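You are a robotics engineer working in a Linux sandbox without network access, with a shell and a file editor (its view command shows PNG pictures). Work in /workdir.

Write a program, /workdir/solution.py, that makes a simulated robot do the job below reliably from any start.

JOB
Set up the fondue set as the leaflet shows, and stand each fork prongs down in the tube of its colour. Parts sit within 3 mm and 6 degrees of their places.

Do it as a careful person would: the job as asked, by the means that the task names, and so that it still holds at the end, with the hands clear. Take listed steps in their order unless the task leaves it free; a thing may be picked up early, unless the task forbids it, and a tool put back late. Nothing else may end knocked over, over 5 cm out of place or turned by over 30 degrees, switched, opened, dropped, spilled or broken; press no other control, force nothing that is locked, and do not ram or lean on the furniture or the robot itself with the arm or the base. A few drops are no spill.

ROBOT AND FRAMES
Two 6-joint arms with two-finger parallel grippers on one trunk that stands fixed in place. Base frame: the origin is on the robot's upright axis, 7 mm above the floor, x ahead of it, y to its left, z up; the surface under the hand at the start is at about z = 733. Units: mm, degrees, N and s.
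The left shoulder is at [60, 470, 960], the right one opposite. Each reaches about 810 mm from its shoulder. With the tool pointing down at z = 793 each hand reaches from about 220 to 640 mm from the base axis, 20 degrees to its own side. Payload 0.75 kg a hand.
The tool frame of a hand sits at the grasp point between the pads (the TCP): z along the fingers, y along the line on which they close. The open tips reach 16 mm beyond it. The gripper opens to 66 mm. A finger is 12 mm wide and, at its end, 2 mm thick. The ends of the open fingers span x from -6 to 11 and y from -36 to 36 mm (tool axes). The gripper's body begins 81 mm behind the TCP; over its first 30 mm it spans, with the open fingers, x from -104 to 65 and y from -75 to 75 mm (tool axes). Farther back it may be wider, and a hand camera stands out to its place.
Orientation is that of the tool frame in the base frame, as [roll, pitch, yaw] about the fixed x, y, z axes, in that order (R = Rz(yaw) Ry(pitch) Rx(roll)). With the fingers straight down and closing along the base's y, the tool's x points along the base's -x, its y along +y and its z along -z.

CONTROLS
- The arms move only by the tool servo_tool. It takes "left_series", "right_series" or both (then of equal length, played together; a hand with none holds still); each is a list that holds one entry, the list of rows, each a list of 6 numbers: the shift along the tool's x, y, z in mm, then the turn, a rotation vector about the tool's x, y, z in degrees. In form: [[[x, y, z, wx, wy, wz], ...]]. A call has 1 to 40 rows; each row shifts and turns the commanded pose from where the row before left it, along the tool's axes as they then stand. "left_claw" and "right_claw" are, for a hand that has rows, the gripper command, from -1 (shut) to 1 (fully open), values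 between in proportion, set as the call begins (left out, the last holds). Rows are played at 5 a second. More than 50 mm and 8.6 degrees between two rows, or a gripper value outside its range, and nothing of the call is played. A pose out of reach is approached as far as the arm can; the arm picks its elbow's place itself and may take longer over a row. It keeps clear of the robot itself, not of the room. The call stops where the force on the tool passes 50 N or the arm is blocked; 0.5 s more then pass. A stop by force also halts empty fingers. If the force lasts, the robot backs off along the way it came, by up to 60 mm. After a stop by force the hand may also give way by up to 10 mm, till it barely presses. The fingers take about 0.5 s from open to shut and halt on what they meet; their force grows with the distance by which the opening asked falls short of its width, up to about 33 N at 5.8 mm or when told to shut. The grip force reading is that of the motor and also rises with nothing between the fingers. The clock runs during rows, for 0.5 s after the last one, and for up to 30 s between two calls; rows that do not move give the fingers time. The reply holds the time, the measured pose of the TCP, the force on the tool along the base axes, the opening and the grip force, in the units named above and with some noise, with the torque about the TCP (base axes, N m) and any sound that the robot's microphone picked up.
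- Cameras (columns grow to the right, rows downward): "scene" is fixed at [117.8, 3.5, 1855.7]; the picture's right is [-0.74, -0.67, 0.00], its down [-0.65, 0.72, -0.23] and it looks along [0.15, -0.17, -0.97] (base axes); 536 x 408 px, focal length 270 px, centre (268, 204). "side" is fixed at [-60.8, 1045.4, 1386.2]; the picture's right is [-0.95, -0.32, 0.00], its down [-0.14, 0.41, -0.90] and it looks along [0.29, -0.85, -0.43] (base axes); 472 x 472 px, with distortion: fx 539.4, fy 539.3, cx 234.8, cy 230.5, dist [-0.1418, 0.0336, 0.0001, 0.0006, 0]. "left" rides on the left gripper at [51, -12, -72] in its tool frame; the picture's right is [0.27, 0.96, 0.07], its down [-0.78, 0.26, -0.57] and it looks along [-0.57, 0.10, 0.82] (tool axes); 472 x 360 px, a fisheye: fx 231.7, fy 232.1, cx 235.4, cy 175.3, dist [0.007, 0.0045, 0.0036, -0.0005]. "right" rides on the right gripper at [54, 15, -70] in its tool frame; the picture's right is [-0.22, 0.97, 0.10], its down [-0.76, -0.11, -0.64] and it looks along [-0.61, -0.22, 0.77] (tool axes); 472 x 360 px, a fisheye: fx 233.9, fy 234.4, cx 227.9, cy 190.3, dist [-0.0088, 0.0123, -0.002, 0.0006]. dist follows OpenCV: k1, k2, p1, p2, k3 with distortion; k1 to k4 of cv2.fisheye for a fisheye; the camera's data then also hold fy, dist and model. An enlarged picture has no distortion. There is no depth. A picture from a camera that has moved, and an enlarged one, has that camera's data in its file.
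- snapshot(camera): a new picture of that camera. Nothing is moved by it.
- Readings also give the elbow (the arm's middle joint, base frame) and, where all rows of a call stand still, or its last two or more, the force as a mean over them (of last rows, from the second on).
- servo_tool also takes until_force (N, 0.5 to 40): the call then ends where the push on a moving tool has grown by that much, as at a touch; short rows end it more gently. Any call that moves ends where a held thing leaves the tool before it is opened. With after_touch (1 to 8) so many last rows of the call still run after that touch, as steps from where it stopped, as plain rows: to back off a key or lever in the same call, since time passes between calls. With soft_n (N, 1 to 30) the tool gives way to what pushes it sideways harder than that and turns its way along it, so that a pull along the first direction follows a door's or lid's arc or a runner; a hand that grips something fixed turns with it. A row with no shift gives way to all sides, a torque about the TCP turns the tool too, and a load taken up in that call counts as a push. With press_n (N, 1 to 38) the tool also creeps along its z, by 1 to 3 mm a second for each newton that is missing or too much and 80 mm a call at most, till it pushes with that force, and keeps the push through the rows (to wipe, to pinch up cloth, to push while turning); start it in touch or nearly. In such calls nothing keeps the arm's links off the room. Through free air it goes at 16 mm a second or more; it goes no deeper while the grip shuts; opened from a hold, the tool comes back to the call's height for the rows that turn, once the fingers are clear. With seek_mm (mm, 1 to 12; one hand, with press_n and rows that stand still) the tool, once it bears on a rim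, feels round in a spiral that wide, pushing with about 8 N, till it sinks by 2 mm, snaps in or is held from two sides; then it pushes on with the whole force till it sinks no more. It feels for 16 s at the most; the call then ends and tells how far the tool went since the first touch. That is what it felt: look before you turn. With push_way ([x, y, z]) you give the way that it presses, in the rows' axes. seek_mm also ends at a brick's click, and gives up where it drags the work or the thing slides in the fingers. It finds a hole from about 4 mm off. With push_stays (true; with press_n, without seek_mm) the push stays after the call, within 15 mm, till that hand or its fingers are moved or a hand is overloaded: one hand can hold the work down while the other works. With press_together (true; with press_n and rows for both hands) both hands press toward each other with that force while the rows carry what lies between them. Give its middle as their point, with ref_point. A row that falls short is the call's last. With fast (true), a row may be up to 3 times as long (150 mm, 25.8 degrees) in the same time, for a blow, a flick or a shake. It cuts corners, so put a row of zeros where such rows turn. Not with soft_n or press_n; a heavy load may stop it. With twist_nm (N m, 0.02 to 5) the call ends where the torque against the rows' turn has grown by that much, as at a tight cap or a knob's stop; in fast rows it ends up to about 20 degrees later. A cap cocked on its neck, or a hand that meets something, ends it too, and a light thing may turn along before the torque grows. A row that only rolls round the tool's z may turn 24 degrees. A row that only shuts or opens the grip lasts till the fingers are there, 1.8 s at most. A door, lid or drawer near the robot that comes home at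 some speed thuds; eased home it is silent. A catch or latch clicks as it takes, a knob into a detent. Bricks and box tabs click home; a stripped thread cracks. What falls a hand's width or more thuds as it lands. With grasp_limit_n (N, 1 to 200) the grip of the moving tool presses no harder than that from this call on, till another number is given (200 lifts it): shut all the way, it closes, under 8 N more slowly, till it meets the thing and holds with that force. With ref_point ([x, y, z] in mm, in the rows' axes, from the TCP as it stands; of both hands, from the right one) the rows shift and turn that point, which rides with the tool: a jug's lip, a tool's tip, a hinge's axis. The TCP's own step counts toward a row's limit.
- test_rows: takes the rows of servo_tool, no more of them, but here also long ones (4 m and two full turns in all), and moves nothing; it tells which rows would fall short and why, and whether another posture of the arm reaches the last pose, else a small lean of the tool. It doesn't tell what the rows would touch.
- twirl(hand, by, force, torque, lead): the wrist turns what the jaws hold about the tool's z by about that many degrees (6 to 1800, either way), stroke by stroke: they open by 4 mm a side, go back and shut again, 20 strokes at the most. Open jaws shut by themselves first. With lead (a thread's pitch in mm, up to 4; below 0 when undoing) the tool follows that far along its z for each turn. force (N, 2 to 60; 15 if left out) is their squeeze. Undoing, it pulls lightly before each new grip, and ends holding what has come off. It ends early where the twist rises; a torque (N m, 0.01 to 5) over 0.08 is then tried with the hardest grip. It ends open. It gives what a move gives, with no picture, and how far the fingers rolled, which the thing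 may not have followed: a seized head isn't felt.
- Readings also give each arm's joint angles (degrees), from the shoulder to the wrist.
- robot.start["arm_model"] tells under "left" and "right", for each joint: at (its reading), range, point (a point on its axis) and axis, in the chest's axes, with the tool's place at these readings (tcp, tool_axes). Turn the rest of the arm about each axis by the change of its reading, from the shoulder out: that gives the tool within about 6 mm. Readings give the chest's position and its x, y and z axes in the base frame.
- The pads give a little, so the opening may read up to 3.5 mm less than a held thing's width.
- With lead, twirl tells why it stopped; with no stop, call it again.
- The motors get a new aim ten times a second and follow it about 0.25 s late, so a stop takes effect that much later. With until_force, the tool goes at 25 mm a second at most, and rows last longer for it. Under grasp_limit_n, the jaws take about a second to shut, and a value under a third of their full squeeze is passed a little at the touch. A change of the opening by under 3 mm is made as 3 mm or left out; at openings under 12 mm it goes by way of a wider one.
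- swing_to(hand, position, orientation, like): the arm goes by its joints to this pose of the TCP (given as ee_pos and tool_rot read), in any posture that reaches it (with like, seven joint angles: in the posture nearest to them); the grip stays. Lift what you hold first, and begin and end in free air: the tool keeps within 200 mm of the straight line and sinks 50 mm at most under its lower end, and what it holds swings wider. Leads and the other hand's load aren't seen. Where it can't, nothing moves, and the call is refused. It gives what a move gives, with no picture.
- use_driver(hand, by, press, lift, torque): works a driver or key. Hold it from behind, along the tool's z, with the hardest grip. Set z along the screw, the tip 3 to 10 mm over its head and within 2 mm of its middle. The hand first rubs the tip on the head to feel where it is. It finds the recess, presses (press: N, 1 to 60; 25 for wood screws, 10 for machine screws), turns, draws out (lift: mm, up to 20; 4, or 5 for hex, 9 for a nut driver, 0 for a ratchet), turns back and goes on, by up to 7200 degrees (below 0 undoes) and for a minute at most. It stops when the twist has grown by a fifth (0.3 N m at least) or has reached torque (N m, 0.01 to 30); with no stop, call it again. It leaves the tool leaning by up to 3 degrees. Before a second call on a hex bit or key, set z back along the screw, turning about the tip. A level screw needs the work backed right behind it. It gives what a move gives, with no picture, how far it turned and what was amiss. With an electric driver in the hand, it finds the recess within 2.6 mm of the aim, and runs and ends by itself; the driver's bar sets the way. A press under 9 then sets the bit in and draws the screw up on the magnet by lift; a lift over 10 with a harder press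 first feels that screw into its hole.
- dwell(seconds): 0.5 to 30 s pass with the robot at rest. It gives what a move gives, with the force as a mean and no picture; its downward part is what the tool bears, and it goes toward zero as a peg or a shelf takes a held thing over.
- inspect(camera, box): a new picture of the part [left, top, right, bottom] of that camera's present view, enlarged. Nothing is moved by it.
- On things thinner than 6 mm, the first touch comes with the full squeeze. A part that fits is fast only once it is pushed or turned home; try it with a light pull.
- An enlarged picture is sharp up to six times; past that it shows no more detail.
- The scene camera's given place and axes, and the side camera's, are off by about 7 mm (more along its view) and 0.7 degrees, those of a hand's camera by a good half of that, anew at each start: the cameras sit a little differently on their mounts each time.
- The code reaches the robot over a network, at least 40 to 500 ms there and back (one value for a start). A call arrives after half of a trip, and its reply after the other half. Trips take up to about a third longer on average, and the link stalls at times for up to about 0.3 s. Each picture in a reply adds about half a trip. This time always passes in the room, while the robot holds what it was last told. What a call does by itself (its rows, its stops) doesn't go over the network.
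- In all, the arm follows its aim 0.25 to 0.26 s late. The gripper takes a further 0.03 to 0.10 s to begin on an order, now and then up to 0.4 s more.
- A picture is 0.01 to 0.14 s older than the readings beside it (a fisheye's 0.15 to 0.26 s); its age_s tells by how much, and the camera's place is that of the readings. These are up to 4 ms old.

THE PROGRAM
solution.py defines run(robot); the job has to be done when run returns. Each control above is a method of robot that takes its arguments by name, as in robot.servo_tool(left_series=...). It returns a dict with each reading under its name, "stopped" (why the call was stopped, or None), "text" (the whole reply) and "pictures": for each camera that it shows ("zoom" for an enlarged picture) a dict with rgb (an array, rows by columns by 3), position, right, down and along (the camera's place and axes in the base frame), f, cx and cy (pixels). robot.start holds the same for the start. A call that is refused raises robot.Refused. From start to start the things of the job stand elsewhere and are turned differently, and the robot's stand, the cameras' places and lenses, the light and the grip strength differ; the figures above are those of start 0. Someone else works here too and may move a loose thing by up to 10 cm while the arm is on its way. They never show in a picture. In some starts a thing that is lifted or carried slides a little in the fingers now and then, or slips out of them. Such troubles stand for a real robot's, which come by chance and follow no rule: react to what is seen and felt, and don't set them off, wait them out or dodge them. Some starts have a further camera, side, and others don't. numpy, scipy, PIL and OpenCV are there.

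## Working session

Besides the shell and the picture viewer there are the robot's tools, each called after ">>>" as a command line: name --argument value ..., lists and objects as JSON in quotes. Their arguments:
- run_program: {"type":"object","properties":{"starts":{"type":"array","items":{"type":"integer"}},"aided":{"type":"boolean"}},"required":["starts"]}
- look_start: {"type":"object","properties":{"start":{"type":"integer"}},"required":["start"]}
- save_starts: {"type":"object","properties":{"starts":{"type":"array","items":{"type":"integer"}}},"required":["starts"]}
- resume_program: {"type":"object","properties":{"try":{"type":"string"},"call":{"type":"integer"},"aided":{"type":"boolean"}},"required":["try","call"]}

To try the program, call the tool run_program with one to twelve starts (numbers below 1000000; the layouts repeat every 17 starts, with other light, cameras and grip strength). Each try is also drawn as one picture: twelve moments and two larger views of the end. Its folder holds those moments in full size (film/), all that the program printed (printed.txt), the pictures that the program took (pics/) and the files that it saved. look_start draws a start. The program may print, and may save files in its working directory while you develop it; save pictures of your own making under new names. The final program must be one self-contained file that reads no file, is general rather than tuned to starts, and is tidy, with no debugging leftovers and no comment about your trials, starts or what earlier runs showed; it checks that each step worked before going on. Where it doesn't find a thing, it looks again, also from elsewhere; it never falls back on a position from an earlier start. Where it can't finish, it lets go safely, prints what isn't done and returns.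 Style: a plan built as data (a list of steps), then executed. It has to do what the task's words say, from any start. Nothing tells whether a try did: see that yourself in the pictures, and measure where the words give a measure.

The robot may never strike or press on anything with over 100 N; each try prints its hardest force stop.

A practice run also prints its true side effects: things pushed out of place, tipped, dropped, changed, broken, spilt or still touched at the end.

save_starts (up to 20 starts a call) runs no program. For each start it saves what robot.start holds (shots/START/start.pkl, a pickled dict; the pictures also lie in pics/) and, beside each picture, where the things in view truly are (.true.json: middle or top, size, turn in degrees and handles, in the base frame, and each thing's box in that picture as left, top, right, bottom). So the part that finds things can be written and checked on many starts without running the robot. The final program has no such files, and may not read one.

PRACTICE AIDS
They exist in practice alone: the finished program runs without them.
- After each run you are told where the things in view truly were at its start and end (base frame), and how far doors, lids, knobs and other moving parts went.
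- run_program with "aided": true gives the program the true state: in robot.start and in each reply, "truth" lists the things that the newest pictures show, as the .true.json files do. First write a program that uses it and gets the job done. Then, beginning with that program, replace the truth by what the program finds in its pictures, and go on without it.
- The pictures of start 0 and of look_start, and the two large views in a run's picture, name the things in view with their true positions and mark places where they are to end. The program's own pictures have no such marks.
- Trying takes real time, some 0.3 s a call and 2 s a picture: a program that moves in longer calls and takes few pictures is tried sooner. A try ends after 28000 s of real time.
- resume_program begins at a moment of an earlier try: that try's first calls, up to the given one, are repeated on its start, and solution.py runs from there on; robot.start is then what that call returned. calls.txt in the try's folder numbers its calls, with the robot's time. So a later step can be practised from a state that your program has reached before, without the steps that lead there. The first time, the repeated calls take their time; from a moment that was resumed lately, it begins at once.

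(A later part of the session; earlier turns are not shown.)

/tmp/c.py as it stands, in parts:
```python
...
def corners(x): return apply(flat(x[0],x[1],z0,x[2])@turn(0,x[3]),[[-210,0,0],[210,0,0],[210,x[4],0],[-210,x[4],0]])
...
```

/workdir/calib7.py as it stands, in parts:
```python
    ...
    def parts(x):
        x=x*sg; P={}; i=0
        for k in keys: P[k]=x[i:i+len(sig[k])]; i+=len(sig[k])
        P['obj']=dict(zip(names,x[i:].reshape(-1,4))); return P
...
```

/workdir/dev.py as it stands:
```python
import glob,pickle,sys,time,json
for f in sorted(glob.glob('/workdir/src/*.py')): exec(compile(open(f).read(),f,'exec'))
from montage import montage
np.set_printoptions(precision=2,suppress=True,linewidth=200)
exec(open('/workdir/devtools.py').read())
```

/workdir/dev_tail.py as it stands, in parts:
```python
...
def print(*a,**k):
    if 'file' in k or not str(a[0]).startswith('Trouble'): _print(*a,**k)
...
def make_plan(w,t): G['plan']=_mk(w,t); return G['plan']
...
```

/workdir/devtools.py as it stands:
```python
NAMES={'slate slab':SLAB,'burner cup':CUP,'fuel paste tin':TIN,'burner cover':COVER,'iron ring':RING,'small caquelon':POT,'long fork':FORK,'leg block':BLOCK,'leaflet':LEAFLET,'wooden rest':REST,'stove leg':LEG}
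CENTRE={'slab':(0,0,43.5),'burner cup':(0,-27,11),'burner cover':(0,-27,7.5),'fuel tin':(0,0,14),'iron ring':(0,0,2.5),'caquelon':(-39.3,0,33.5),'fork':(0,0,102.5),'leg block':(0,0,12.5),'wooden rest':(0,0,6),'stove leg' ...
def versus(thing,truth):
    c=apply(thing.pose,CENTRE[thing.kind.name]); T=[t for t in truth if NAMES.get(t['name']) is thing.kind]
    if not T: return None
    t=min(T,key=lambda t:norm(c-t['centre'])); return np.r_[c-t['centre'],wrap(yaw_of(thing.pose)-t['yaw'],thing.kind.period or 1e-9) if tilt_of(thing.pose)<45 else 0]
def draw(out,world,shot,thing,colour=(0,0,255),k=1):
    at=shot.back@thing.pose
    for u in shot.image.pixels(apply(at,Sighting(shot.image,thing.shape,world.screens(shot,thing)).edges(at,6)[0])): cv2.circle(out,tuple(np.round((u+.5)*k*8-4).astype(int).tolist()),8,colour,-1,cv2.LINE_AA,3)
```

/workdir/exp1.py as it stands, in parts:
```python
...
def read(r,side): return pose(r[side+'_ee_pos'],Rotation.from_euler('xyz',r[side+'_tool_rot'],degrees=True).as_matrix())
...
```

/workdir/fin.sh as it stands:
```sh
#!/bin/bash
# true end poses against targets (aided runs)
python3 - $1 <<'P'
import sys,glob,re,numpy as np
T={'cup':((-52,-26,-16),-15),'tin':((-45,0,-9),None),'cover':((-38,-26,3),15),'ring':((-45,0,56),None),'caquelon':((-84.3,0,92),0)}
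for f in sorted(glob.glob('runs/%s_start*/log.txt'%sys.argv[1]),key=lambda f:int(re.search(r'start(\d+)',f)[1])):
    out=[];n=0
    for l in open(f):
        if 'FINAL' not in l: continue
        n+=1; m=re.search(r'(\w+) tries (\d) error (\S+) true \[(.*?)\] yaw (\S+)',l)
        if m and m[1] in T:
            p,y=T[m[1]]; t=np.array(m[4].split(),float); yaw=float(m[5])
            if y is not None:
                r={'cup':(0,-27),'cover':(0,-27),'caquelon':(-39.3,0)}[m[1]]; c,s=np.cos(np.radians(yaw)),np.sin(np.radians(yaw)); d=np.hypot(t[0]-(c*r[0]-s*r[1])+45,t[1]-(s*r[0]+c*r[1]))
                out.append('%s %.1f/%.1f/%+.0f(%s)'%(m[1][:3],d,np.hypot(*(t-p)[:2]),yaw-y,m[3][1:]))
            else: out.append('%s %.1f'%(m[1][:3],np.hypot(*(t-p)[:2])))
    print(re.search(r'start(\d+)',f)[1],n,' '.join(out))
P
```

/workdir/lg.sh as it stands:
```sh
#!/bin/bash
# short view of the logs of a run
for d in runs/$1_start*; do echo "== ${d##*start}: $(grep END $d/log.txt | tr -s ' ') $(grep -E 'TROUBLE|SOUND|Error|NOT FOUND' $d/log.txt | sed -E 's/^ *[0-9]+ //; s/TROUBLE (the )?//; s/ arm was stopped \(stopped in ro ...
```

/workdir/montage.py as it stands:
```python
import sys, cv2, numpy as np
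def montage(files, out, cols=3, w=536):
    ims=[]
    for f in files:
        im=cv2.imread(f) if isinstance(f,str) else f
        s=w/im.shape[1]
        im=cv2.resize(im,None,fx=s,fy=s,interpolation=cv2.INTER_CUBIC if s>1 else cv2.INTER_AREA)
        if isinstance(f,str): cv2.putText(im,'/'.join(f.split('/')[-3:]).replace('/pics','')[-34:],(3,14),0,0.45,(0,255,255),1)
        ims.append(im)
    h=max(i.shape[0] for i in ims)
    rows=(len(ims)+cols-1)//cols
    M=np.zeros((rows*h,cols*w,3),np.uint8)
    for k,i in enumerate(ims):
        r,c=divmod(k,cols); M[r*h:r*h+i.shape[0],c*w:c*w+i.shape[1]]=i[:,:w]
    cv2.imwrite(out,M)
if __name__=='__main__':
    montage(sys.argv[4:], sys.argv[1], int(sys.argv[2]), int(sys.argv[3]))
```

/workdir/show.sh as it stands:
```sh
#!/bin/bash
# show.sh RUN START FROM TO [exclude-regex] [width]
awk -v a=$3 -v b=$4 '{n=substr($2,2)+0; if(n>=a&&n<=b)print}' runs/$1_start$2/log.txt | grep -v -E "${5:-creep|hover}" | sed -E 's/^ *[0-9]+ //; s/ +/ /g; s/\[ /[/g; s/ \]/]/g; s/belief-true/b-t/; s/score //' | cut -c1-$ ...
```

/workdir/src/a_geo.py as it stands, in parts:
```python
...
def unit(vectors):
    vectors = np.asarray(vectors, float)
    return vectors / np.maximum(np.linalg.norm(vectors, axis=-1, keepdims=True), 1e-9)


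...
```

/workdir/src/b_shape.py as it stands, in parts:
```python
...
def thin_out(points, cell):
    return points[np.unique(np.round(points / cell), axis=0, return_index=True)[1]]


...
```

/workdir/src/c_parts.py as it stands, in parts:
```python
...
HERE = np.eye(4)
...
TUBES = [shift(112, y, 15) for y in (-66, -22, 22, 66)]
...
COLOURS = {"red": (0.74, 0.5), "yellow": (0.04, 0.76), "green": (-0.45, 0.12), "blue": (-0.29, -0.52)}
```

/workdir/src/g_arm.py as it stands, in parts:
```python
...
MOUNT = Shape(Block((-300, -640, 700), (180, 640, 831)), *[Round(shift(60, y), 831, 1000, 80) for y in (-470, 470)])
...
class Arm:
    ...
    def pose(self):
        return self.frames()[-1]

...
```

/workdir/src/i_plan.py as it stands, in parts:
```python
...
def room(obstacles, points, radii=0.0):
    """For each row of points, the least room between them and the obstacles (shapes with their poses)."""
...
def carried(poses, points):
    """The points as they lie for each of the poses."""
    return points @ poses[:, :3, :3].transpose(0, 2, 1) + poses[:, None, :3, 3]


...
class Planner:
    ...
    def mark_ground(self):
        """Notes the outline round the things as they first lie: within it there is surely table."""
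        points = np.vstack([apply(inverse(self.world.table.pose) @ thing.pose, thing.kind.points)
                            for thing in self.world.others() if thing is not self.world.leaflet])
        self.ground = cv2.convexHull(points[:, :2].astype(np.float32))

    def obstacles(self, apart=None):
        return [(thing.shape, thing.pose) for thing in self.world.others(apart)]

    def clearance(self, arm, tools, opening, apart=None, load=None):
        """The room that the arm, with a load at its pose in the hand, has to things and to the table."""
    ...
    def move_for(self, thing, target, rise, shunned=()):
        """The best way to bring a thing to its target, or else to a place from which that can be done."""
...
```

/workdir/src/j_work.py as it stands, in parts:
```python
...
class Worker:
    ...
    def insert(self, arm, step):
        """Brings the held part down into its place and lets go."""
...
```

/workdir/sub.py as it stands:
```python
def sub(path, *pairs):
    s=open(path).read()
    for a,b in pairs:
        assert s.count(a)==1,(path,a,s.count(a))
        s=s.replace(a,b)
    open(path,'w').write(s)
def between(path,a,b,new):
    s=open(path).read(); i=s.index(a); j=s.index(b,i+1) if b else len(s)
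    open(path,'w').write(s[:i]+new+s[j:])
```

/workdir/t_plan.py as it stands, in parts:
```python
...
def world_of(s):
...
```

>>> run_program --starts '[18,20,21,25,27,28,29,30,31,32,33,34]' --aided true

```text
start 18: the program ran to its end; ended at 1822 s after 1031 calls; force stops 0; side effects: none; picture: runs/032_start18/film.png
truly, at the start (base frame, mm): slate slab middle [549.0, -80.0, 782.0], turned -78.0 degrees; burner cup middle [376.0, -150.0, 749.0], turned 120.0 degrees; fuel paste tin middle [356.0, -282.0, 752.0], turned 31.0 degrees; burner cover middle [338.0, -12.0, 746.0], turned -145.0 degrees; stove leg middle [388.0, -404.0, 788.0], turned 178.0 degrees; stove leg middle [376.0, -445.0, 788.0], turned -36.0 degrees; stove leg middle [364.0, -485.0, 788.0], turned 86.0 degrees; iron ring middle [573.0, 199.0, 753.0], turned 104.0 degrees; small caquelon middle [590.0, -385.0, 772.0], turned -138.0 degrees; long fork middle [286.0, 196.0, 744.0], turned 98.0 degrees; long fork middle [441.0, 258.0, 744.0], turned -76.0 degrees; long fork middle [324.0, 271.0, 744.0], turned -81.0 degrees; long fork middle [373.0, 223.0, 744.0], turned 89.0 degrees; wooden rest middle [576.0, 196.0, 744.0], turned -86.0 degrees; leg block middle [376.0, -445.0, 751.0], turned -106.0 degrees
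truly, at the end (base frame, mm): slate slab middle [545.0, -82.0, 782.0], turned -77.0 degrees; burner cup middle [508.0, -37.0, 766.0], turned -91.0 degrees; fuel paste tin middle [535.0, -37.0, 773.0], turned -134.0 degrees; burner cover middle [512.0, -50.0, 785.0], turned -61.0 degrees; stove leg middle [516.0, -102.0, 800.0], turned -122.0 degrees; stove leg middle [490.0, 9.0, 800.0], turned -67.0 degrees; stove leg middle [600.0, -24.0, 800.0], turned 70.0 degrees; iron ring middle [535.0, -39.0, 838.0], turned 163.0 degrees; small caquelon middle [528.0, 0.0, 874.0], turned -77.0 degrees; long fork middle [635.0, -177.0, 858.0], turned 178.0 degrees; long fork middle [512.0, -205.0, 858.0], turned -77.0 degrees; long fork middle [594.0, -192.0, 858.0], turned -90.0 degrees; long fork middle [555.0, -200.0, 858.0], turned -88.0 degrees; leg block middle [375.0, -445.0, 751.0], turned -107.0 degrees
The fondue set is set up.

start 20: the program ran to its end; ended at 1600 s after 1036 calls; force stops 0; side effects: none; picture: runs/032_start20/film.png
truly, at the start (base frame, mm): slate slab middle [547.0, -91.0, 776.0], turned 177.0 degrees; burner cup middle [296.0, -63.0, 743.0], turned 179.0 degrees; fuel paste tin middle [285.0, -183.0, 746.0], turned -112.0 degrees; burner cover middle [326.0, 72.0, 740.0], turned 14.0 degrees; stove leg middle [269.0, -297.0, 782.0], turned 29.0 degrees; stove leg middle [276.0, -338.0, 782.0], turned 55.0 degrees; stove leg middle [283.0, -379.0, 782.0], turned -73.0 degrees; iron ring middle [542.0, 241.0, 747.0], turned -71.0 degrees; small caquelon middle [504.0, -301.0, 766.0], turned -160.0 degrees; long fork middle [246.0, 277.0, 738.0], turned -93.0 degrees; long fork middle [316.0, 297.0, 738.0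], turned 88.0 degrees; long fork middle [403.0, 296.0, 738.0], turned 83.0 degrees; long fork middle [349.0, 297.0, 738.0], turned -95.0 degrees; wooden rest middle [538.0, 238.0, 738.0], turned -92.0 degrees; leg block middle [276.0, -338.0, 745.0], turned -81.0 degrees
truly, at the end (base frame, mm): slate slab middle [547.0, -91.0, 776.0], turned 177.0 degrees; burner cup middle [601.0, -68.0, 760.0], turned 162.0 degrees; fuel paste tin middle [592.0, -94.0, 767.0], turned 34.0 degrees; burner cover middle [587.0, -68.0, 779.0], turned -168.0 degrees; stove leg middle [651.0, -64.0, 794.0], turned 143.0 degrees; stove leg middle [537.0, -57.0, 794.0], turned -153.0 degrees; stove leg middle [589.0, -159.0, 794.0], turned 82.0 degrees; iron ring middle [593.0, -94.0, 832.0], turned -63.0 degrees; small caquelon middle [631.0, -96.0, 868.0], turned 177.0 degrees; long fork middle [435.0, -148.0, 852.0], turned -61.0 degrees; long fork middle [440.0, -14.0, 852.0], turned 175.0 degrees; long fork middle [432.0, -105.0, 852.0], turned 159.0 degrees; long fork middle [437.0, -58.0, 852.0], turned 173.0 degrees
The fondue set is set up.

start 21: the program ran to its end; ended at 1737 s after 1000 calls; force stops 0; side effects: none; picture: runs/032_start21/film.png
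truly, at the start (base frame, mm): slate slab middle [515.0, -206.0, 775.0], turned -113.0 degrees; burner cup middle [333.0, -193.0, 742.0], turned 149.0 degrees; fuel paste tin middle [317.0, -329.0, 745.0], turned 64.0 degrees; burner cover middle [349.0, -19.0, 739.0], turned -15.0 degrees; stove leg middle [300.0, -448.0, 781.0], turned -49.0 degrees; stove leg middle [292.0, -489.0, 781.0], turned -78.0 degrees; stove leg middle [285.0, -531.0, 781.0], turned -134.0 degrees; iron ring middle [561.0, 109.0, 746.0], turned 67.0 degrees; small caquelon middle [488.0, -586.0, 765.0], turned 29.0 degrees; long fork middle [483.0, 188.0, 737.0], turned -111.0 degrees; long fork middle [442.0, 163.0, 737.0], turned -110.0 degrees; long fork middle [382.0, 157.0, 737.0], turned -104.0 degrees; long fork middle [331.0, 144.0, 737.0], turned -100.0 degrees; leg block middle [292.0, -489.0, 744.0], turned -100.0 degrees; wooden rest middle [562.0, 105.0, 737.0], turned -124.0 degrees
truly, at the end (base frame, mm): slate slab middle [515.0, -206.0, 775.0], turned -113.0 degrees; burner cup middle [511.0, -148.0, 759.0], turned -128.0 degrees; fuel paste tin middle [532.0, -164.0, 766.0], turned -18.0 degrees; burner cover middle [505.0, -161.0, 778.0], turned -98.0 degrees; stove leg middle [480.0, -204.0, 793.0], turned -80.0 degrees; stove leg middle [523.0, -99.0, 793.0], turned 154.0 degrees; stove leg middle [593.0, -190.0, 793.0], turned 75.0 degrees; iron ring middle [532.0, -165.0, 831.0], turned 7.0 degrees; small caquelon middle [547.0, -129.0, 867.0], turned -112.0 degrees; long fork middle [529.0, -331.0, 851.0], turned -96.0 degrees; long fork middle [414.0, -288.0, 851.0], turned 140.0 degrees; long fork middle [494.0, -320.0, 851.0], turned 130.0 degrees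; long fork middle [449.0, -296.0, 851.0], turned 143.0 degrees; leg block middle [291.0, -489.0, 744.0], turned -101.0 degrees
The fondue set is set up.

start 25: the program did not end by itself; ended at 817 s after 586 calls; force stops 0; side effects: none; picture: runs/032_start25/film.png
truly, at the start (base frame, mm): slate slab middle [553.0, -72.0, 778.0], turned -84.0 degrees; burner cup middle [324.0, -60.0, 746.0], turned -71.0 degrees; fuel paste tin middle [343.0, -275.0, 749.0], turned 35.0 degrees; burner cover middle [381.0, 43.0, 742.0], turned 24.0 degrees; stove leg middle [350.0, -390.0, 784.0], turned -95.0 degrees; stove leg middle [340.0, -431.0, 784.0], turned 130.0 degrees; stove leg middle [329.0, -471.0, 784.0], turned -102.0 degrees; iron ring middle [564.0, 224.0, 749.0], turned 83.0 degrees; small caquelon middle [600.0, -397.0, 768.0], turned -7.0 degrees; long fork middle [276.0, 312.0, 741.0], turned 97.0 degrees; long fork middle [322.0, 255.0, 741.0], turned 93.0 degrees; long fork middle [380.0, 244.0, 741.0], turned 86.0 degrees; long fork middle [433.0, 269.0, 741.0], turned 76.0 degrees; wooden rest middle [566.0, 219.0, 741.0], turned -112.0 degrees; leg block middle [340.0, -431.0, 747.0], turned -105.0 degrees
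truly, at the end (base frame, mm): slate slab middle [553.0, -72.0, 778.0], turned -84.0 degrees; burner cup middle [523.0, -23.0, 763.0], turned -98.0 degrees; fuel paste tin middle [550.0, -27.0, 770.0], turned -108.0 degrees; burner cover middle [524.0, -37.0, 781.0], turned -69.0 degrees; stove leg middle [522.0, -88.0, 796.0], turned -1.0 degrees; stove leg middle [510.0, 26.0, 796.0], turned 6.0 degrees; stove leg middle [614.0, -20.0, 796.0], turned 157.0 degrees; iron ring middle [548.0, -27.0, 834.0], turned -83.0 degrees; small caquelon middle [600.0, -397.0, 768.0], turned -7.0 degrees; long fork middle [276.0, 312.0, 741.0], turned 97.0 degrees; long fork middle [322.0, 255.0, 741.0], turned 93.0 degrees; long fork middle [380.0, 244.0, 741.0], turned 86.0 degrees; long fork middle [433.0, 269.0, 741.0], turned 76.0 degrees; leg block middle [339.0, -430.0, 747.0], turned -105.0 degrees

start 27: the program did not end by itself; ended at 877 s after 510 calls; force stops 0; side effects: none; picture: runs/032_start27/film.png
truly, at the start (base frame, mm): slate slab middle [589.0, -117.0, 780.0], turned -91.0 degrees; burner cup middle [346.0, -156.0, 747.0], turned 173.0 degrees; fuel paste tin middle [451.0, -310.0, 750.0], turned -51.0 degrees; burner cover middle [358.0, -29.0, 744.0], turned 57.0 degrees; stove leg middle [467.0, -402.0, 786.0], turned -102.0 degrees; stove leg middle [468.0, -444.0, 786.0], turned 35.0 degrees; stove leg middle [469.0, -486.0, 786.0], turned 162.0 degrees; iron ring middle [623.0, 125.0, 751.0], turned 100.0 degrees; small caquelon middle [716.0, -427.0, 770.0], turned 2.0 degrees; long fork middle [424.0, 169.0, 742.0], turned -101.0 degrees; long fork middle [396.0, 185.0, 742.0], turned -95.0 degrees;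 long fork middle [282.0, 171.0, 742.0], turned -87.0 degrees; long fork middle [333.0, 225.0, 742.0], turned -73.0 degrees; leg block middle [468.0, -444.0, 749.0], turned -89.0 degrees; wooden rest middle [625.0, 130.0, 742.0], turned -104.0 degrees
truly, at the end (base frame, mm): slate slab middle [589.0, -117.0, 780.0], turned -91.0 degrees; burner cup middle [564.0, -65.0, 764.0], turned -106.0 degrees; fuel paste tin middle [590.0, -72.0, 771.0], turned 24.0 degrees; burner cover middle [564.0, -78.0, 783.0], turned -76.0 degrees; stove leg middle [656.0, -74.0, 798.0], turned -15.0 degrees; stove leg middle [558.0, -14.0, 798.0], turned 150.0 degrees; stove leg middle [556.0, -128.0, 798.0], turned 113.0 degrees; iron ring middle [591.0, -72.0, 836.0], turned 149.0 degrees; small caquelon middle [716.0, -427.0, 770.0], turned 2.0 degrees; long fork middle [424.0, 169.0, 742.0], turned -101.0 degrees; long fork middle [396.0, 185.0, 742.0], turned -95.0 degrees; long fork middle [282.0, 171.0, 742.0], turned -87.0 degrees; long fork middle [333.0, 225.0, 742.0], turned -73.0 degrees

start 28: the program ran to its end; ended at 1430 s after 983 calls; force stops 0; side effects: none; picture: runs/032_start28/film.png
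truly, at the start (base frame, mm): slate slab middle [603.0, -80.0, 782.0], turned -89.0 degrees; burner cup middle [427.0, -173.0, 749.0], turned 102.0 degrees; fuel paste tin middle [283.0, -184.0, 752.0], turned -94.0 degrees; burner cover middle [373.0, -43.0, 746.0], turned -12.0 degrees; stove leg middle [371.0, -355.0, 788.0], turned -54.0 degrees; stove leg middle [389.0, -393.0, 788.0], turned 44.0 degrees; stove leg middle [408.0, -430.0, 788.0], turned 103.0 degrees; iron ring middle [548.0, 250.0, 753.0], turned -65.0 degrees; small caquelon middle [583.0, -382.0, 772.0], turned 50.0 degrees; long fork middle [366.0, 249.0, 744.0], turned -98.0 degrees; long fork middle [268.0, 284.0, 744.0], turned 96.0 degrees; long fork middle [309.0, 263.0, 744.0], turned -81.0 degrees; long fork middle [422.0, 274.0, 744.0], turned 93.0 degrees; leg block middle [389.0, -393.0, 751.0], turned -64.0 degrees; wooden rest middle [551.0, 252.0, 744.0], turned -85.0 degrees
truly, at the end (base frame, mm): slate slab middle [603.0, -80.0, 782.0], turned -89.0 degrees; burner cup middle [576.0, -28.0, 766.0], turned -105.0 degrees; fuel paste tin middle [603.0, -35.0, 773.0], turned 116.0 degrees; burner cover middle [577.0, -42.0, 785.0], turned -74.0 degrees; stove leg middle [668.0, -35.0, 800.0], turned 57.0 degrees; stove leg middle [569.0, 21.0, 800.0], turned 77.0 degrees; stove leg middle [570.0, -93.0, 800.0], turned -162.0 degrees; iron ring middle [603.0, -35.0, 838.0], turned 151.0 degrees; small caquelon middle [603.0, 4.0, 874.0], turned -90.0 degrees; long fork middle [676.0, -193.0, 858.0], turned 168.0 degrees; long fork middle [268.0, 284.0, 744.0], turned 96.0 degrees; long fork middle [631.0, -196.0, 857.0], turned -99.0 degrees; long fork middle [582.0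, -186.0, 857.0], turned 178.0 degrees
Not done: stand the red fork in its tube.

start 29: the program ran to its end; ended at 1598 s after 1082 calls; force stops 0; side effects: none; picture: runs/032_start29/film.png
truly, at the start (base frame, mm): slate slab middle [593.0, -117.0, 782.0], turned -89.0 degrees; burner cup middle [368.0, -137.0, 749.0], turned 144.0 degrees; fuel paste tin middle [352.0, -282.0, 752.0], turned 106.0 degrees; burner cover middle [357.0, 0.0, 746.0], turned -82.0 degrees; stove leg middle [389.0, -476.0, 788.0], turned -102.0 degrees; stove leg middle [363.0, -509.0, 788.0], turned -85.0 degrees; stove leg middle [336.0, -542.0, 788.0], turned -9.0 degrees; iron ring middle [547.0, 158.0, 753.0], turned 125.0 degrees; small caquelon middle [565.0, -406.0, 772.0], turned -179.0 degrees; long fork middle [360.0, 208.0, 744.0], turned -94.0 degrees; long fork middle [407.0, 202.0, 744.0], turned -89.0 degrees; long fork middle [325.0, 198.0, 744.0], turned -89.0 degrees; long fork middle [445.0, 208.0, 744.0], turned -93.0 degrees; wooden rest middle [547.0, 160.0, 744.0], turned -78.0 degrees; leg block middle [363.0, -509.0, 751.0], turned -128.0 degrees
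truly, at the end (base frame, mm): slate slab middle [594.0, -117.0, 782.0], turned -89.0 degrees; burner cup middle [567.0, -65.0, 766.0], turned -103.0 degrees; fuel paste tin middle [593.0, -71.0, 773.0], turned -149.0 degrees; burner cover middle [568.0, -79.0, 785.0], turned -74.0 degrees; stove leg middle [561.0, -130.0, 800.0], turned -152.0 degrees; stove leg middle [559.0, -15.0, 800.0], turned -150.0 degrees; stove leg middle [659.0, -70.0, 800.0], turned -43.0 degrees; iron ring middle [593.0, -72.0, 838.0], turned 31.0 degrees; small caquelon middle [594.0, -32.0, 874.0], turned -89.0 degrees; long fork middle [667.0, -226.0, 858.0], turned -120.0 degrees; long fork middle [530.0, -236.0, 858.0], turned -88.0 degrees; long fork middle [618.0, -234.0, 858.0], turned -101.0 degrees; long fork middle [579.0, -230.0, 858.0], turned -105.0 degrees; leg block middle [362.0, -509.0, 751.0], turned -129.0 degrees
The fondue set is set up.

start 30: the program ran to its end; ended at 1984 s after 1176 calls; force stops 0; side effects: none; picture: runs/032_start30/film.png
truly, at the start (base frame, mm): slate slab middle [582.0, -120.0, 777.0], turned -106.0 degrees; burner cup middle [412.0, -115.0, 745.0], turned 169.0 degrees; fuel paste tin middle [368.0, -243.0, 748.0], turned -42.0 degrees; burner cover middle [393.0, 47.0, 741.0], turned -18.0 degrees; stove leg middle [395.0, -330.0, 783.0], turned 54.0 degrees; stove leg middle [396.0, -372.0, 783.0], turned -57.0 degrees; stove leg middle [397.0, -414.0, 783.0], turned -91.0 degrees; iron ring middle [646.0, 163.0, 748.0], turned -82.0 degrees; small caquelon middle [557.0, -469.0, 767.0], turned 16.0 degrees; long fork middle [406.0, 301.0, 740.0], turned -105.0 degrees; long fork middle [529.0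, 265.0, 740.0], turned 86.0 degrees; long fork middle [473.0, 239.0, 740.0], turned 77.0 degrees; long fork middle [362.0, 266.0, 740.0], turned -94.0 degrees; wooden rest middle [644.0, 161.0, 740.0], turned -93.0 degrees; leg block middle [396.0, -372.0, 746.0], turned -89.0 degrees
truly, at the end (base frame, mm): slate slab middle [582.0, -119.0, 777.0], turned -106.0 degrees; burner cup middle [570.0, -63.0, 762.0], turned -120.0 degrees; fuel paste tin middle [594.0, -77.0, 769.0], turned 15.0 degrees; burner cover middle [568.0, -75.0, 780.0], turned -91.0 degrees; stove leg middle [658.0, -94.0, 795.0], turned 116.0 degrees; stove leg middle [578.0, -12.0, 795.0], turned -63.0 degrees; stove leg middle [547.0, -122.0, 795.0], turned 3.0 degrees; iron ring middle [594.0, -76.0, 833.0], turned -106.0 degrees; small caquelon middle [605.0, -39.0, 869.0], turned -106.0 degrees; long fork middle [620.0, -245.0, 853.0], turned -90.0 degrees; long fork middle [486.0, -210.0, 853.0], turned 135.0 degrees; long fork middle [573.0, -238.0, 853.0], turned -89.0 degrees; long fork middle [535.0, -224.0, 853.0], turned 150.0 degrees
The fondue set is set up.

start 31: the program ran to its end; ended at 1522 s after 1044 calls; force stops 0; side effects: none; picture: runs/032_start31/film.png
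truly, at the start (base frame, mm): slate slab middle [538.0, -55.0, 783.0], turned -168.0 degrees; burner cup middle [604.0, -226.0, 751.0], turned 100.0 degrees; fuel paste tin middle [336.0, -102.0, 754.0], turned 27.0 degrees; burner cover middle [277.0, 15.0, 747.0], turned 6.0 degrees; stove leg middle [353.0, -265.0, 789.0], turned -135.0 degrees; stove leg middle [345.0, -307.0, 789.0], turned -33.0 degrees; stove leg middle [337.0, -348.0, 789.0], turned 62.0 degrees; iron ring middle [502.0, 176.0, 754.0], turned -84.0 degrees; small caquelon middle [610.0, -434.0, 773.0], turned 125.0 degrees; long fork middle [301.0, 237.0, 746.0], turned -102.0 degrees; long fork middle [392.0, 216.0, 746.0], turned -85.0 degrees; long fork middle [338.0, 117.0, 746.0], turned -95.0 degrees; long fork middle [216.0, 209.0, 746.0], turned -93.0 degrees; leg block middle [345.0, -307.0, 752.0], turned -100.0 degrees; wooden rest middle [498.0, 179.0, 746.0], turned -92.0 degrees
truly, at the end (base frame, mm): slate slab middle [539.0, -56.0, 783.0], turned -168.0 degrees; burner cup middle [586.0, -19.0, 768.0], turned 174.0 degrees; fuel paste tin middle [583.0, -46.0, 775.0], turned 56.0 degrees; burner cover middle [570.0, -23.0, 786.0], turned -152.0 degrees; stove leg middle [520.0, -26.0, 801.0], turned 174.0 degrees; stove leg middle [596.0, -111.0, 801.0], turned -102.0 degrees; stove leg middle [632.0, -2.0, 801.0], turned -50.0 degrees; iron ring middle [582.0, -46.0, 839.0], turned -168.0 degrees; small caquelon middle [621.0, -38.0, 875.0], turned -168.0 degrees; long fork middle [438.0, -145.0, 859.0], turned -64.0 degrees; long fork middle [417.0, -19.0, 859.0], turned -166.0 degrees; long fork middle [435.0, -106.0, 859.0], turned -61.0 degrees; long fork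 middle [425.0, -59.0, 859.0], turned 176.0 degrees
The fondue set is set up.

start 32: the program ran to its end; ended at 1759 s after 1167 calls; force stops 0; side effects: none; picture: runs/032_start32/film.png
truly, at the start (base frame, mm): slate slab middle [555.0, -43.0, 776.0], turned -91.0 degrees; burner cup middle [342.0, 144.0, 743.0], turned 178.0 degrees; fuel paste tin middle [376.0, -203.0, 746.0], turned 168.0 degrees; burner cover middle [417.0, -18.0, 740.0], turned 172.0 degrees; stove leg middle [405.0, -338.0, 782.0], turned 23.0 degrees; stove leg middle [407.0, -380.0, 782.0], turned 87.0 degrees; stove leg middle [409.0, -422.0, 782.0], turned 108.0 degrees; iron ring middle [570.0, 290.0, 747.0], turned 135.0 degrees; small caquelon middle [603.0, -341.0, 766.0], turned -116.0 degrees; long fork middle [278.0, 357.0, 739.0], turned 98.0 degrees; long fork middle [429.0, 370.0, 739.0], turned 89.0 degrees; long fork middle [390.0, 303.0, 739.0], turned 100.0 degrees; long fork middle [359.0, 326.0, 739.0], turned 99.0 degrees; leg block middle [407.0, -380.0, 745.0], turned -87.0 degrees
truly, at the end (base frame, mm): slate slab middle [559.0, -111.0, 776.0], turned -91.0 degrees; burner cup middle [534.0, -58.0, 760.0], turned -109.0 degrees; fuel paste tin middle [559.0, -67.0, 767.0], turned -132.0 degrees; burner cover middle [533.0, -74.0, 779.0], turned -76.0 degrees; stove leg middle [626.0, -67.0, 794.0], turned 95.0 degrees; stove leg middle [527.0, -8.0, 794.0], turned -123.0 degrees; stove leg middle [526.0, -123.0, 794.0], turned 89.0 degrees; iron ring middle [560.0, -65.0, 832.0], turned 149.0 degrees; small caquelon middle [561.0, -26.0, 868.0], turned -91.0 degrees; long fork middle [620.0, -223.0, 852.0], turned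 -103.0 degrees; long fork middle [495.0, -227.0, 852.0], turned -70.0 degrees; long fork middle [585.0, -223.0, 852.0], turned -89.0 degrees; long fork middle [538.0, -218.0, 852.0], turned -93.0 degrees
The fondue set is set up.

start 33: the program ran to its end; ended at 1781 s after 1114 calls; force stops 0; side effects: none; picture: runs/032_start33/film.png
truly, at the start (base frame, mm): slate slab middle [549.0, -128.0, 781.0], turned -108.0 degrees; burner cup middle [362.0, -114.0, 749.0], turned -102.0 degrees; fuel paste tin middle [321.0, -301.0, 752.0], turned -157.0 degrees; burner cover middle [378.0, 32.0, 745.0], turned 105.0 degrees; stove leg middle [336.0, -377.0, 787.0], turned -7.0 degrees; stove leg middle [332.0, -419.0, 787.0], turned 129.0 degrees; stove leg middle [327.0, -461.0, 787.0], turned -21.0 degrees; iron ring middle [617.0, 174.0, 752.0], turned 95.0 degrees; small caquelon middle [554.0, -388.0, 771.0], turned -28.0 degrees; long fork middle [319.0, 203.0, 744.0], turned 83.0 degrees; long fork middle [350.0, 212.0, 744.0], turned -95.0 degrees; long fork middle [419.0, 212.0, 744.0], turned -85.0 degrees; long fork middle [471.0, 154.0, 744.0], turned 84.0 degrees; leg block middle [332.0, -419.0, 750.0], turned -96.0 degrees; wooden rest middle [620.0, 176.0, 744.0], turned -108.0 degrees
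truly, at the end (base frame, mm): slate slab middle [549.0, -128.0, 781.0], turned -108.0 degrees; burner cup middle [540.0, -70.0, 766.0], turned -123.0 degrees; fuel paste tin middle [562.0, -86.0, 773.0], turned -100.0 degrees; burner cover middle [535.0, -85.0, 784.0], turned -93.0 degrees; stove leg middle [513.0, -130.0, 799.0], turned -20.0 degrees; stove leg middle [549.0, -21.0, 799.0], turned 42.0 degrees; stove leg middle [626.0, -106.0, 799.0], turned -109.0 degrees; iron ring middle [563.0, -86.0, 837.0], turned 132.0 degrees; small caquelon middle [575.0, -48.0, 873.0], turned -108.0 degrees; long fork middle [581.0, -255.0, 857.0], turned -94.0 degrees; long fork middle [453.0, -210.0, 857.0], turned 149.0 degrees; long fork middle [535.0, -236.0, 857.0], turned -91.0 degrees; long fork middle [490.0, -233.0, 857.0], turned 147.0 degrees; leg block middle [331.0, -419.0, 750.0], turned -96.0 degrees
The fondue set is set up.

start 34: the program ran to its end; ended at 1455 s after 1104 calls; force stops 0; side effects: none; picture: runs/032_start34/film.png
truly, at the start (base frame, mm): slate slab middle [468.0, -141.0, 777.0], turned 60.0 degrees; burner cup middle [236.0, -132.0, 744.0], turned -96.0 degrees; fuel paste tin middle [240.0, -341.0, 747.0], turned -70.0 degrees; burner cover middle [274.0, 34.0, 741.0], turned 176.0 degrees; stove leg middle [264.0, -453.0, 783.0], turned -74.0 degrees; stove leg middle [243.0, -489.0, 783.0], turned 43.0 degrees; stove leg middle [221.0, -526.0, 783.0], turned 84.0 degrees; iron ring middle [460.0, 202.0, 748.0], turned 83.0 degrees; small caquelon middle [485.0, -463.0, 767.0], turned -136.0 degrees; long fork middle [279.0, 237.0, 739.0], turned -88.0 degrees; long fork middle [228.0, 217.0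, 739.0], turned -88.0 degrees; long fork middle [347.0, 163.0, 739.0], turned -92.0 degrees; long fork middle [312.0, 220.0, 739.0], turned -95.0 degrees; wooden rest middle [464.0, 201.0, 739.0], turned -112.0 degrees; leg block middle [243.0, -489.0, 746.0], turned -120.0 degrees
truly, at the end (base frame, mm): slate slab middle [436.0, -227.0, 777.0], turned 60.0 degrees; burner cup middle [432.0, -285.0, 761.0], turned 45.0 degrees; fuel paste tin middle [413.0, -265.0, 768.0], turned -161.0 degrees; burner cover middle [440.0, -272.0, 780.0], turned 74.0 degrees; stove leg middle [413.0, -331.0, 795.0], turned 60.0 degrees; stove leg middle [357.0, -232.0, 795.0], turned 29.0 degrees; stove leg middle [471.0, -233.0, 795.0], turned 40.0 degrees; iron ring middle [413.0, -265.0, 833.0], turned 179.0 degrees; small caquelon middle [394.0, -300.0, 869.0], turned 60.0 degrees; long fork middle [436.0, -96.0, 853.0], turned 167.0 degrees; long fork middle [553.0, -159.0, 853.0], turned 151.0 degrees; long fork middle [479.0, -123.0, 853.0], turned 149.0 degrees; long fork middle [515.0, -138.0, 853.0], turned 150.0 degrees; leg block middle [241.0, -490.0, 746.0], turned -121.0 degrees
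The fondue set is set up.
```

```bash
cd /workdir && ./lg.sh 032 8; ./fin.sh 032; for s in 25 27; do tail -3 runs/032_start$s/log.txt | cut -c1-130; cat runs/032_start$s/printed.txt | tail -5; tail -2 runs/032_start$s/calls.txt | cut -c1-80; done
```

```text
== 18:  1815 #1031 END real 1841 
   cup* 0.0/1.1;  cov 0.69 leg 0.52 caq 0.55  offers+1
== 20:  1597 #1036 END real 1734 #517 right stop 5 slip;
     offers+6
== 21:  1731 #1000 END real 1774 
   rest 4.5/0.6;   offers+0
== 25:  
     offers+-3
== 27:  
   rest 4.0/3.5;   offers+-5
== 28:  1430 #983 END real 1483 #920 SOUND heard: thud;#980 left arm finds no free way;#983 left arm finds no free way;#983 left arm finds no free way;#983 left arm finds no free way;#983 left arm can't go straight there;#983 left arm finds no free way;#983 left arm finds no free way;
     offers+0
== 29:  1594 #1082 END real 1702 
     offers+3
== 30:  1976 #1176 END real 1962 #378 stove leg doesn't sit in the hand as it should;
   cup* 0.1/0.8;  leg 0.53  offers+4
== 31:  1518 #1044 END real 1705 
     offers+2
== 32:  1756 #1167 END real 1853 #38 slab isn't where it was;
     offers+6
== 33:  1777 #1114 END real 1840 #518 right stop 11 slip;#547 right stop 15 slip;
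   cup* 0.0/0.9;   offers+3
== 34:  1453 #1104 END real 1643 #44 slab isn't where it was;
    tin 0.49  offers+6
18 12 cup 0.7/0.2/+1(.25) tin 1.2 cov 1.4/1.2/+1(.69) rin 0.9 caq 2.0/2.0/+0(.57)
20 12 cup 0.8/0.7/+0(.21) tin 0.6 cov 1.2/1.1/+0(.36) rin 1.3 caq 0.6/0.6/+0(.35)
21 12 cup 0.3/0.4/+0(.20) tin 0.9 cov 0.9/0.9/+0(.25) rin 0.7 caq 0.9/1.1/+1(.23)
25 0 
27 0 
28 11 cup 0.2/0.5/-1(.20) tin 0.8 cov 0.9/0.8/+0(.31) rin 0.8 caq 0.9/1.5/-1(.39)
29 12 cup 1.0/0.5/+1(.28) tin 1.0 cov 0.9/0.8/+0(.31) rin 0.2 caq 1.7/1.7/+0(.46)
30 12 cup 1.3/1.8/+1(.25) tin 1.3 cov 0.6/0.6/+0(.39) rin 0.5 caq 1.1/1.1/+0(.13)
31 12 cup 0.8/1.7/-3(.48) tin 0.6 cov 0.4/0.8/+1(.25) rin 1.2 caq 0.7/0.7/+0(.10)
32 12 cup 0.8/0.6/-3(.47) tin 1.3 cov 1.6/1.6/+0(.30) rin 1.0 caq 0.9/0.9/+0(.42)
33 12 cup 0.6/0.6/+0(.14) tin 1.2 cov 1.5/1.5/+0(.35) rin 0.8 caq 0.2/0.2/+0(.19)
34 12 cup 0.6/0.5/+0(.30) tin 1.1 cov 1.5/1.0/-1(.31) rin 1.1 caq 0.1/0.1/+0(.20)
  803 #574    iron ring tilt 0.2 true [-45.3  -0.3  99.5] yaw 1 tilt 0 belief-true [-0.2 -0.2 -0.9]
  803 #574 DONE iron ring error 0.26 [  -0.5   -0.5   -0.8    0.1   -0.1 -119.8] true [-45.3  -0.3  99.5] yaw 1 tilt 0 belief-true
  816 #586 survey slab 0.61/2148, leaf 0.61/1680, caqu 0.65/1323, ring* 0.59/1076, rest 0.66/1136, bloc 0.69/540, cove* 0.55/604, 
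585 816.6 s inspect
586 816.7 s inspect
  854 #498    iron ring tilt 0.1 true [-45.    1.2  99.5] yaw -120 tilt 0 belief-true [-0.5 -1.  -0.6]
  854 #498 DONE iron ring error 0.19 [  -0.5    0.2   -0.5    0.2   -0.2 -119.8] true [-45.    1.2  99.5] yaw -120 tilt 0 belief-t
  870 #510 survey slab 0.65/2274, leaf 0.69/1356, caqu 0.66/1408, ring* 0.72/1045, rest 0.66/1139 MOVED 4.0 3.5, bloc 0.65/545, co
509 876.2 s inspect
510 876.6 s inspect
```

```bash
cd /workdir && cat > t_mem.py <<'E'
exec(open('t_plan.py').read().split("if __name__")[0])
import tracemalloc
w=world_of(10); P=Planner(w); P.mark_ground(); tracemalloc.start()
for st in make_plan(w,dict(zip(COLOURS,TUBES)))[:9]:
    th=st.parts[0]; tracemalloc.reset_peak(); t0=time.time(); m=P.move_for(th,w.slab.pose@st.place,st.depth+25); print(th.name[-5:],round(m.cost,1),tracemalloc.get_traced_memory()[1]>>20,'MB %.1fs'%(time.time()-t0),end=' | ')
E
python3 t_mem.py; echo; cat > /tmp/e.py <<'E'
import sys; sys.path.insert(0,'/workdir')
from sub import *
between('src/i_plan.py','        outline = carried(places, thin_out(kind.points, 15))','        keep = (space > 12)','''        points, obstacles = thin_out(kind.points, 15), self.obstacles(thing) + [(MOUNT, HERE)]
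        inward = unit(np.diff(corners, axis=0, append=corners[:1])[:, ::-1] * [-1, 1])
        levels = (corners * inward).sum(1)
        outlines = (carried(batch, points) for batch in np.array_split(places, len(places) // 500 + 1))
        space, overhang = np.hstack([(room(obstacles, outline),
                                      (levels - outline[..., :2] @ inward.T).max((1, 2), initial=0))
                                     for outline in outlines])
''')
E
python3 /tmp/e.py; python3 t_mem.py; echo; ./show.sh 032 28 905 990 'creep|hover|pic|find' 140 | cut -c1-120 | grep -v "fork tilt" | tail -32
```

```text
r cup 6.4 515 MB 2.8s | l tin 3.1 32 MB 0.2s | cover 3.0 11 MB 0.4s | e leg 8.7 47 MB 2.6s | e leg 2.4 30 MB 0.3s | e leg 0.3 48 MB 0.3s | 
r cup 6.4 19 MB 2.6s | l tin 3.1 32 MB 0.2s | cover 3.0 11 MB 0.4s | e leg 8.7 47 MB 2.7s | e leg 2.4 30 MB 0.3s | e leg 0.3 48 MB 0.3s | 
#965 sink [-0.4 0.1 2.1]
#969 entered True 2.0 1.8
#976 sink [-1. 1. -1.]
#977 grip 23.2 -> 23.4 0.0
#978 straight err [0.8 0. 2.3] 0.6 open 23.4
#980 DONE yellow fork error 0.25 [0.7 -1.3 -0.1 -0.5 -4.9 -2.4] true [105.6 -22.8 118.5] yaw -93 tilt 6 b-t [-1.6 0.6 0.
#981 straight err [0.1 0.1 0.6] 0.4 open 23.4
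#983 TROUBLE the left arm can't go straight there
#983 TROUBLE the left arm can't go straight there
#983 TROUBLE the left arm can't go straight there
#983 TROUBLE the left arm can't go straight there
#983 TROUBLE the left arm can't go straight there
#983 TROUBLE the left arm can't go straight there
#983 TROUBLE the left arm can't go straight there
#983 TROUBLE the left arm can't go straight there
#983 TROUBLE the left arm can't go straight there
#983 TROUBLE the left arm can't go straight there
#983 TROUBLE the left arm can't go straight there
#983 TROUBLE the left arm can't go straight there
#983 TROUBLE the left arm can't go straight there
#983 FINAL burner cup tries 1 error 0.20 true [-52.5 -26.1 27.5] yaw -16 tilt 0 b-t [-0.3 -0.1 -0.4]
#983 FINAL fuel tin tries 1 error 0.07 true [-45. 0.8 34.5] yaw -155 tilt 0 b-t [-0.2 -0.6 -0.1]
#983 FINAL burner cover tries 1 error 0.31 true [-38.4 -25.3 46.5] yaw 15 tilt 0 b-t [-0.3 -0.4 -0.9]
#983 FINAL stove leg tries 1 error 0.31 true [-43.9 65.8 61.5] yaw 146 tilt 0 b-t [-1. 2.2 -0.6]
#983 FINAL stove leg tries 1 error 0.10 true [-101.6 -32.2 61.5] yaw 166 tilt 0 b-t [-1.1 -1.2 -0.8]
#983 FINAL stove leg tries 1 error 0.31 true [12.4 -33.2 61.5] yaw -73 tilt 0 b-t [0.2 2.4 -0.8]
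#983 FINAL iron ring tries 1 error 0.33 true [-45. 0.8 99.5] yaw -120 tilt 0 b-t [-0.5 0.1 -0.7]
#983 FINAL caquelon tries 1 error 0.39 true [-84. 1.5 135.5] yaw -1 tilt 0 b-t [-1.2 -0.3 -0.1]
#983 FINAL blue fork tries 1 error 0.18 true [114.3 71. 119.5] yaw -103 tilt 4 b-t [-1.8 2.8 -0.1]
#983 FINAL green fork tries 1 error 0.40 true [116.5 26. 118.5] yaw -10 tilt 5 b-t [0.8 3.1 -0.4]
#983 FINAL yellow fork tries 1 error 0.25 true [105.6 -22.8 118.5] yaw -93 tilt 6 b-t [-1.6 0.6 0.5]
#983 END real 1483Traceback (most recent call last):
  File "/workdir/t_mem.py", line 5, in <module>
    th=st.parts[0]; tracemalloc.reset_peak(); t0=time.time(); m=P.move_for(th,w.slab.pose@st.place,st.depth+25); print(th.name[-5:],round(m.cost,1),tracemalloc.get_traced_memory()[1]>>20,'MB %.1fs'%(time.time()-t0),end=' | ')
                                                                ~~~~~~~~~~^^^^^^^^^^^^^^^^^^^^^^^^^^^^^^^^^^^^^
  File "/workdir/src/i_plan.py", line 125, in move_for
    raise Trouble(f"there is no way to grip the {thing.name} and to put it in its place")
Trouble: there is no way to grip the iron ring and to put it in its place
Traceback (most recent call last):
  File "/workdir/t_mem.py", line 5, in <module>
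    th=st.parts[0]; tracemalloc.reset_peak(); t0=time.time(); m=P.move_for(th,w.slab.pose@st.place,st.depth+25); print(th.name[-5:],round(m.cost,1),tracemalloc.get_traced_memory()[1]>>20,'MB %.1fs'%(time.time()-t0),end=' | ')
                                                                ~~~~~~~~~~^^^^^^^^^^^^^^^^^^^^^^^^^^^^^^^^^^^^^
  File "/workdir/src/i_plan.py", line 125, in move_for
    raise Trouble(f"there is no way to grip the {thing.name} and to put it in its place")
Trouble: there is no way to grip the iron ring and to put it in its place
```

```bash
cd /workdir && ./show.sh 032 28 912 952 'hover|pic|find|survey' 140 | cut -c1-110 | head -30;  ./show.sh 032 28 936 964 'hover|pic|find|survey|creep|tilt' 140 | grep travel; cat > t_st.py <<'E'
exec(open('dev.py').read())
def load(run,call):
    st=pickle.load(open(f'runs/{run}/start.pkl','rb'))
    class R: start=st; Refused=KeyError
    k=Worker(R); w=k.world; S=pickle.load(open(f'runs/{run}/state{call}.pkl','rb'))
    fr=[w.table,w.overhead]+w.things+[f for a in w.arms for f in(a.base,a.hand,a.camera)]
    for f,(p,n,s) in zip(fr,S['frames']):
        if not isinstance(f.parent,Arm): f.parent=None if p is None else fr[p]
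        f.nominal=n; f.seated=s
    w.belief.mean,w.belief.covariance=S['mean'],S['cov']; k.planner.ground=S['ground']
    for a,d in zip(w.arms,S['arms']): a.joints,a.opening,a.claw,a.parked=d['joints'],d['opening'],d['claw'],d['parked']; a.held=None if d['held'] is None else fr[d['held']]
    return k,w
E
cat > /tmp/t.py <<'E'
exec(open('t_st.py').read())
k,w=load('032_start28',980)
for a in w.arms: print(a.joints,a.hand.pose[:3,3],k.planner.clearance(a,a.hand.pose[None],a.opening))
E
python3 /tmp/t.py
```

```text
#912 creep err [7.9 6.1 -1.4] 5.4 sl --++-- open 11.2
#913 creep err [10. 4.7 2.9] 5.4 sl --++-- open 11.2
#914 creep err [9.6 5. 0.7] 5.3 sl --++-- open 11.2
#915 creep err [8.9 6.6 -2.1] 5.3 sl --++-- open 11.2
#916 creep err [9.3 7.6 -1.3] 5.8 sl --++-- open 11.2
#917 creep err [8.5 7.8 -1.5] 5.6 sl --++-- open 11.2
#918 creep err [10.1 7.7 6.3] 6.1 sl --++-- open 11.2
#919 creep err [10.6 8.8 6.] 6.2 sl --++-- open 11.2
#919 sink [10.6 8.8 7.3]
#920 SOUND heard: thud
#920 grip 23.2 -> 23.4 0.0
#921 straight err [51.3 -15.7 27.9] 8.7 open 23.4
#923 yellow fork tilt 89.8 true [-183.1 -287.8 5.5] yaw 89 tilt 90 b-t [5.4 -1.3 0.8]
#924 MOVE yellow fork right cost 0.2 grasp 3 final real 1401
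#925 travel right err [-3. 2.9 0.3] q [62 43 76 11 43 -33] open 23.4
#927 yellow fork tilt 90.0 true [-183.1 -287.8 5.5] yaw 89 tilt 90 b-t [0.8 -0.7 0.]
#928 creep err [-0.1 0.5 0.6] 0.6 sl 0+-+-- open 23.4
#929 creep err [-1.8 0.3 -0.1] 0.4 sl 0+0--+ open 23.4
#930 creep err [-0.9 -0.1 -0.] 0.3 sl 000--+ open 23.4
#932 yellow fork tilt 90.0 true [-183.1 -287.8 5.5] yaw 89 tilt 90 b-t [0.8 -0.8 -0.1]
#933 creep err [-0.7 -0.1 -0.3] 0.5 sl 0+00-0 open 23.4
#934 creep err [-1. -0.3 -0.1] 0.5 sl 0+0--- open 23.4
#934 sink [-1. -0.3 -0.1]
#935 grip 0 -> 11.2 26.2
#936 straight err [-0. 0.8 2.1] 0.6 open 11.2
#938 yellow fork tilt 90.5 true [-185. -286.8 52.5] yaw 88 tilt 90 b-t [0.7 -0.9 -0.3] inhand [-149.2 -1. 57.7
#940 travel right err [-4.3 -1.4 -1.3] q [7 39 69 77 77 74] open 11.2
#941 travel left err [-304.7 706.6 270.7] q [13 -39 104 45 125 -46] open 23.4
#942 slab tilt 0.2 true [0. -0. 43.5] yaw 0 tilt 0 b-t [0. 0. 0.]
#943 yellow fork tilt 0.4 true [113.5 -28. 213.5] yaw -89 tilt 0 b-t [-0.6 1.1 -0.3] inhand [-149. -1.1 58.3] 
#940 travel right err [-4.3 -1.4 -1.3] q [7 39 69 77 77 74] open 11.2
#941 travel left err [-304.7 706.6 270.7] q [13 -39 104 45 125 -46] open 23.4
[ 7.57 42.08 66.59 75.77 76.2  71.86] [ 579.73 -208.62  982.83] (array([20.25]), array([159.93]))
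[ 12.99 -38.91 103.8   45.12 125.53 -46.73] [  99.98  594.   1203.82] (array([45.]), array([445.15]))
```

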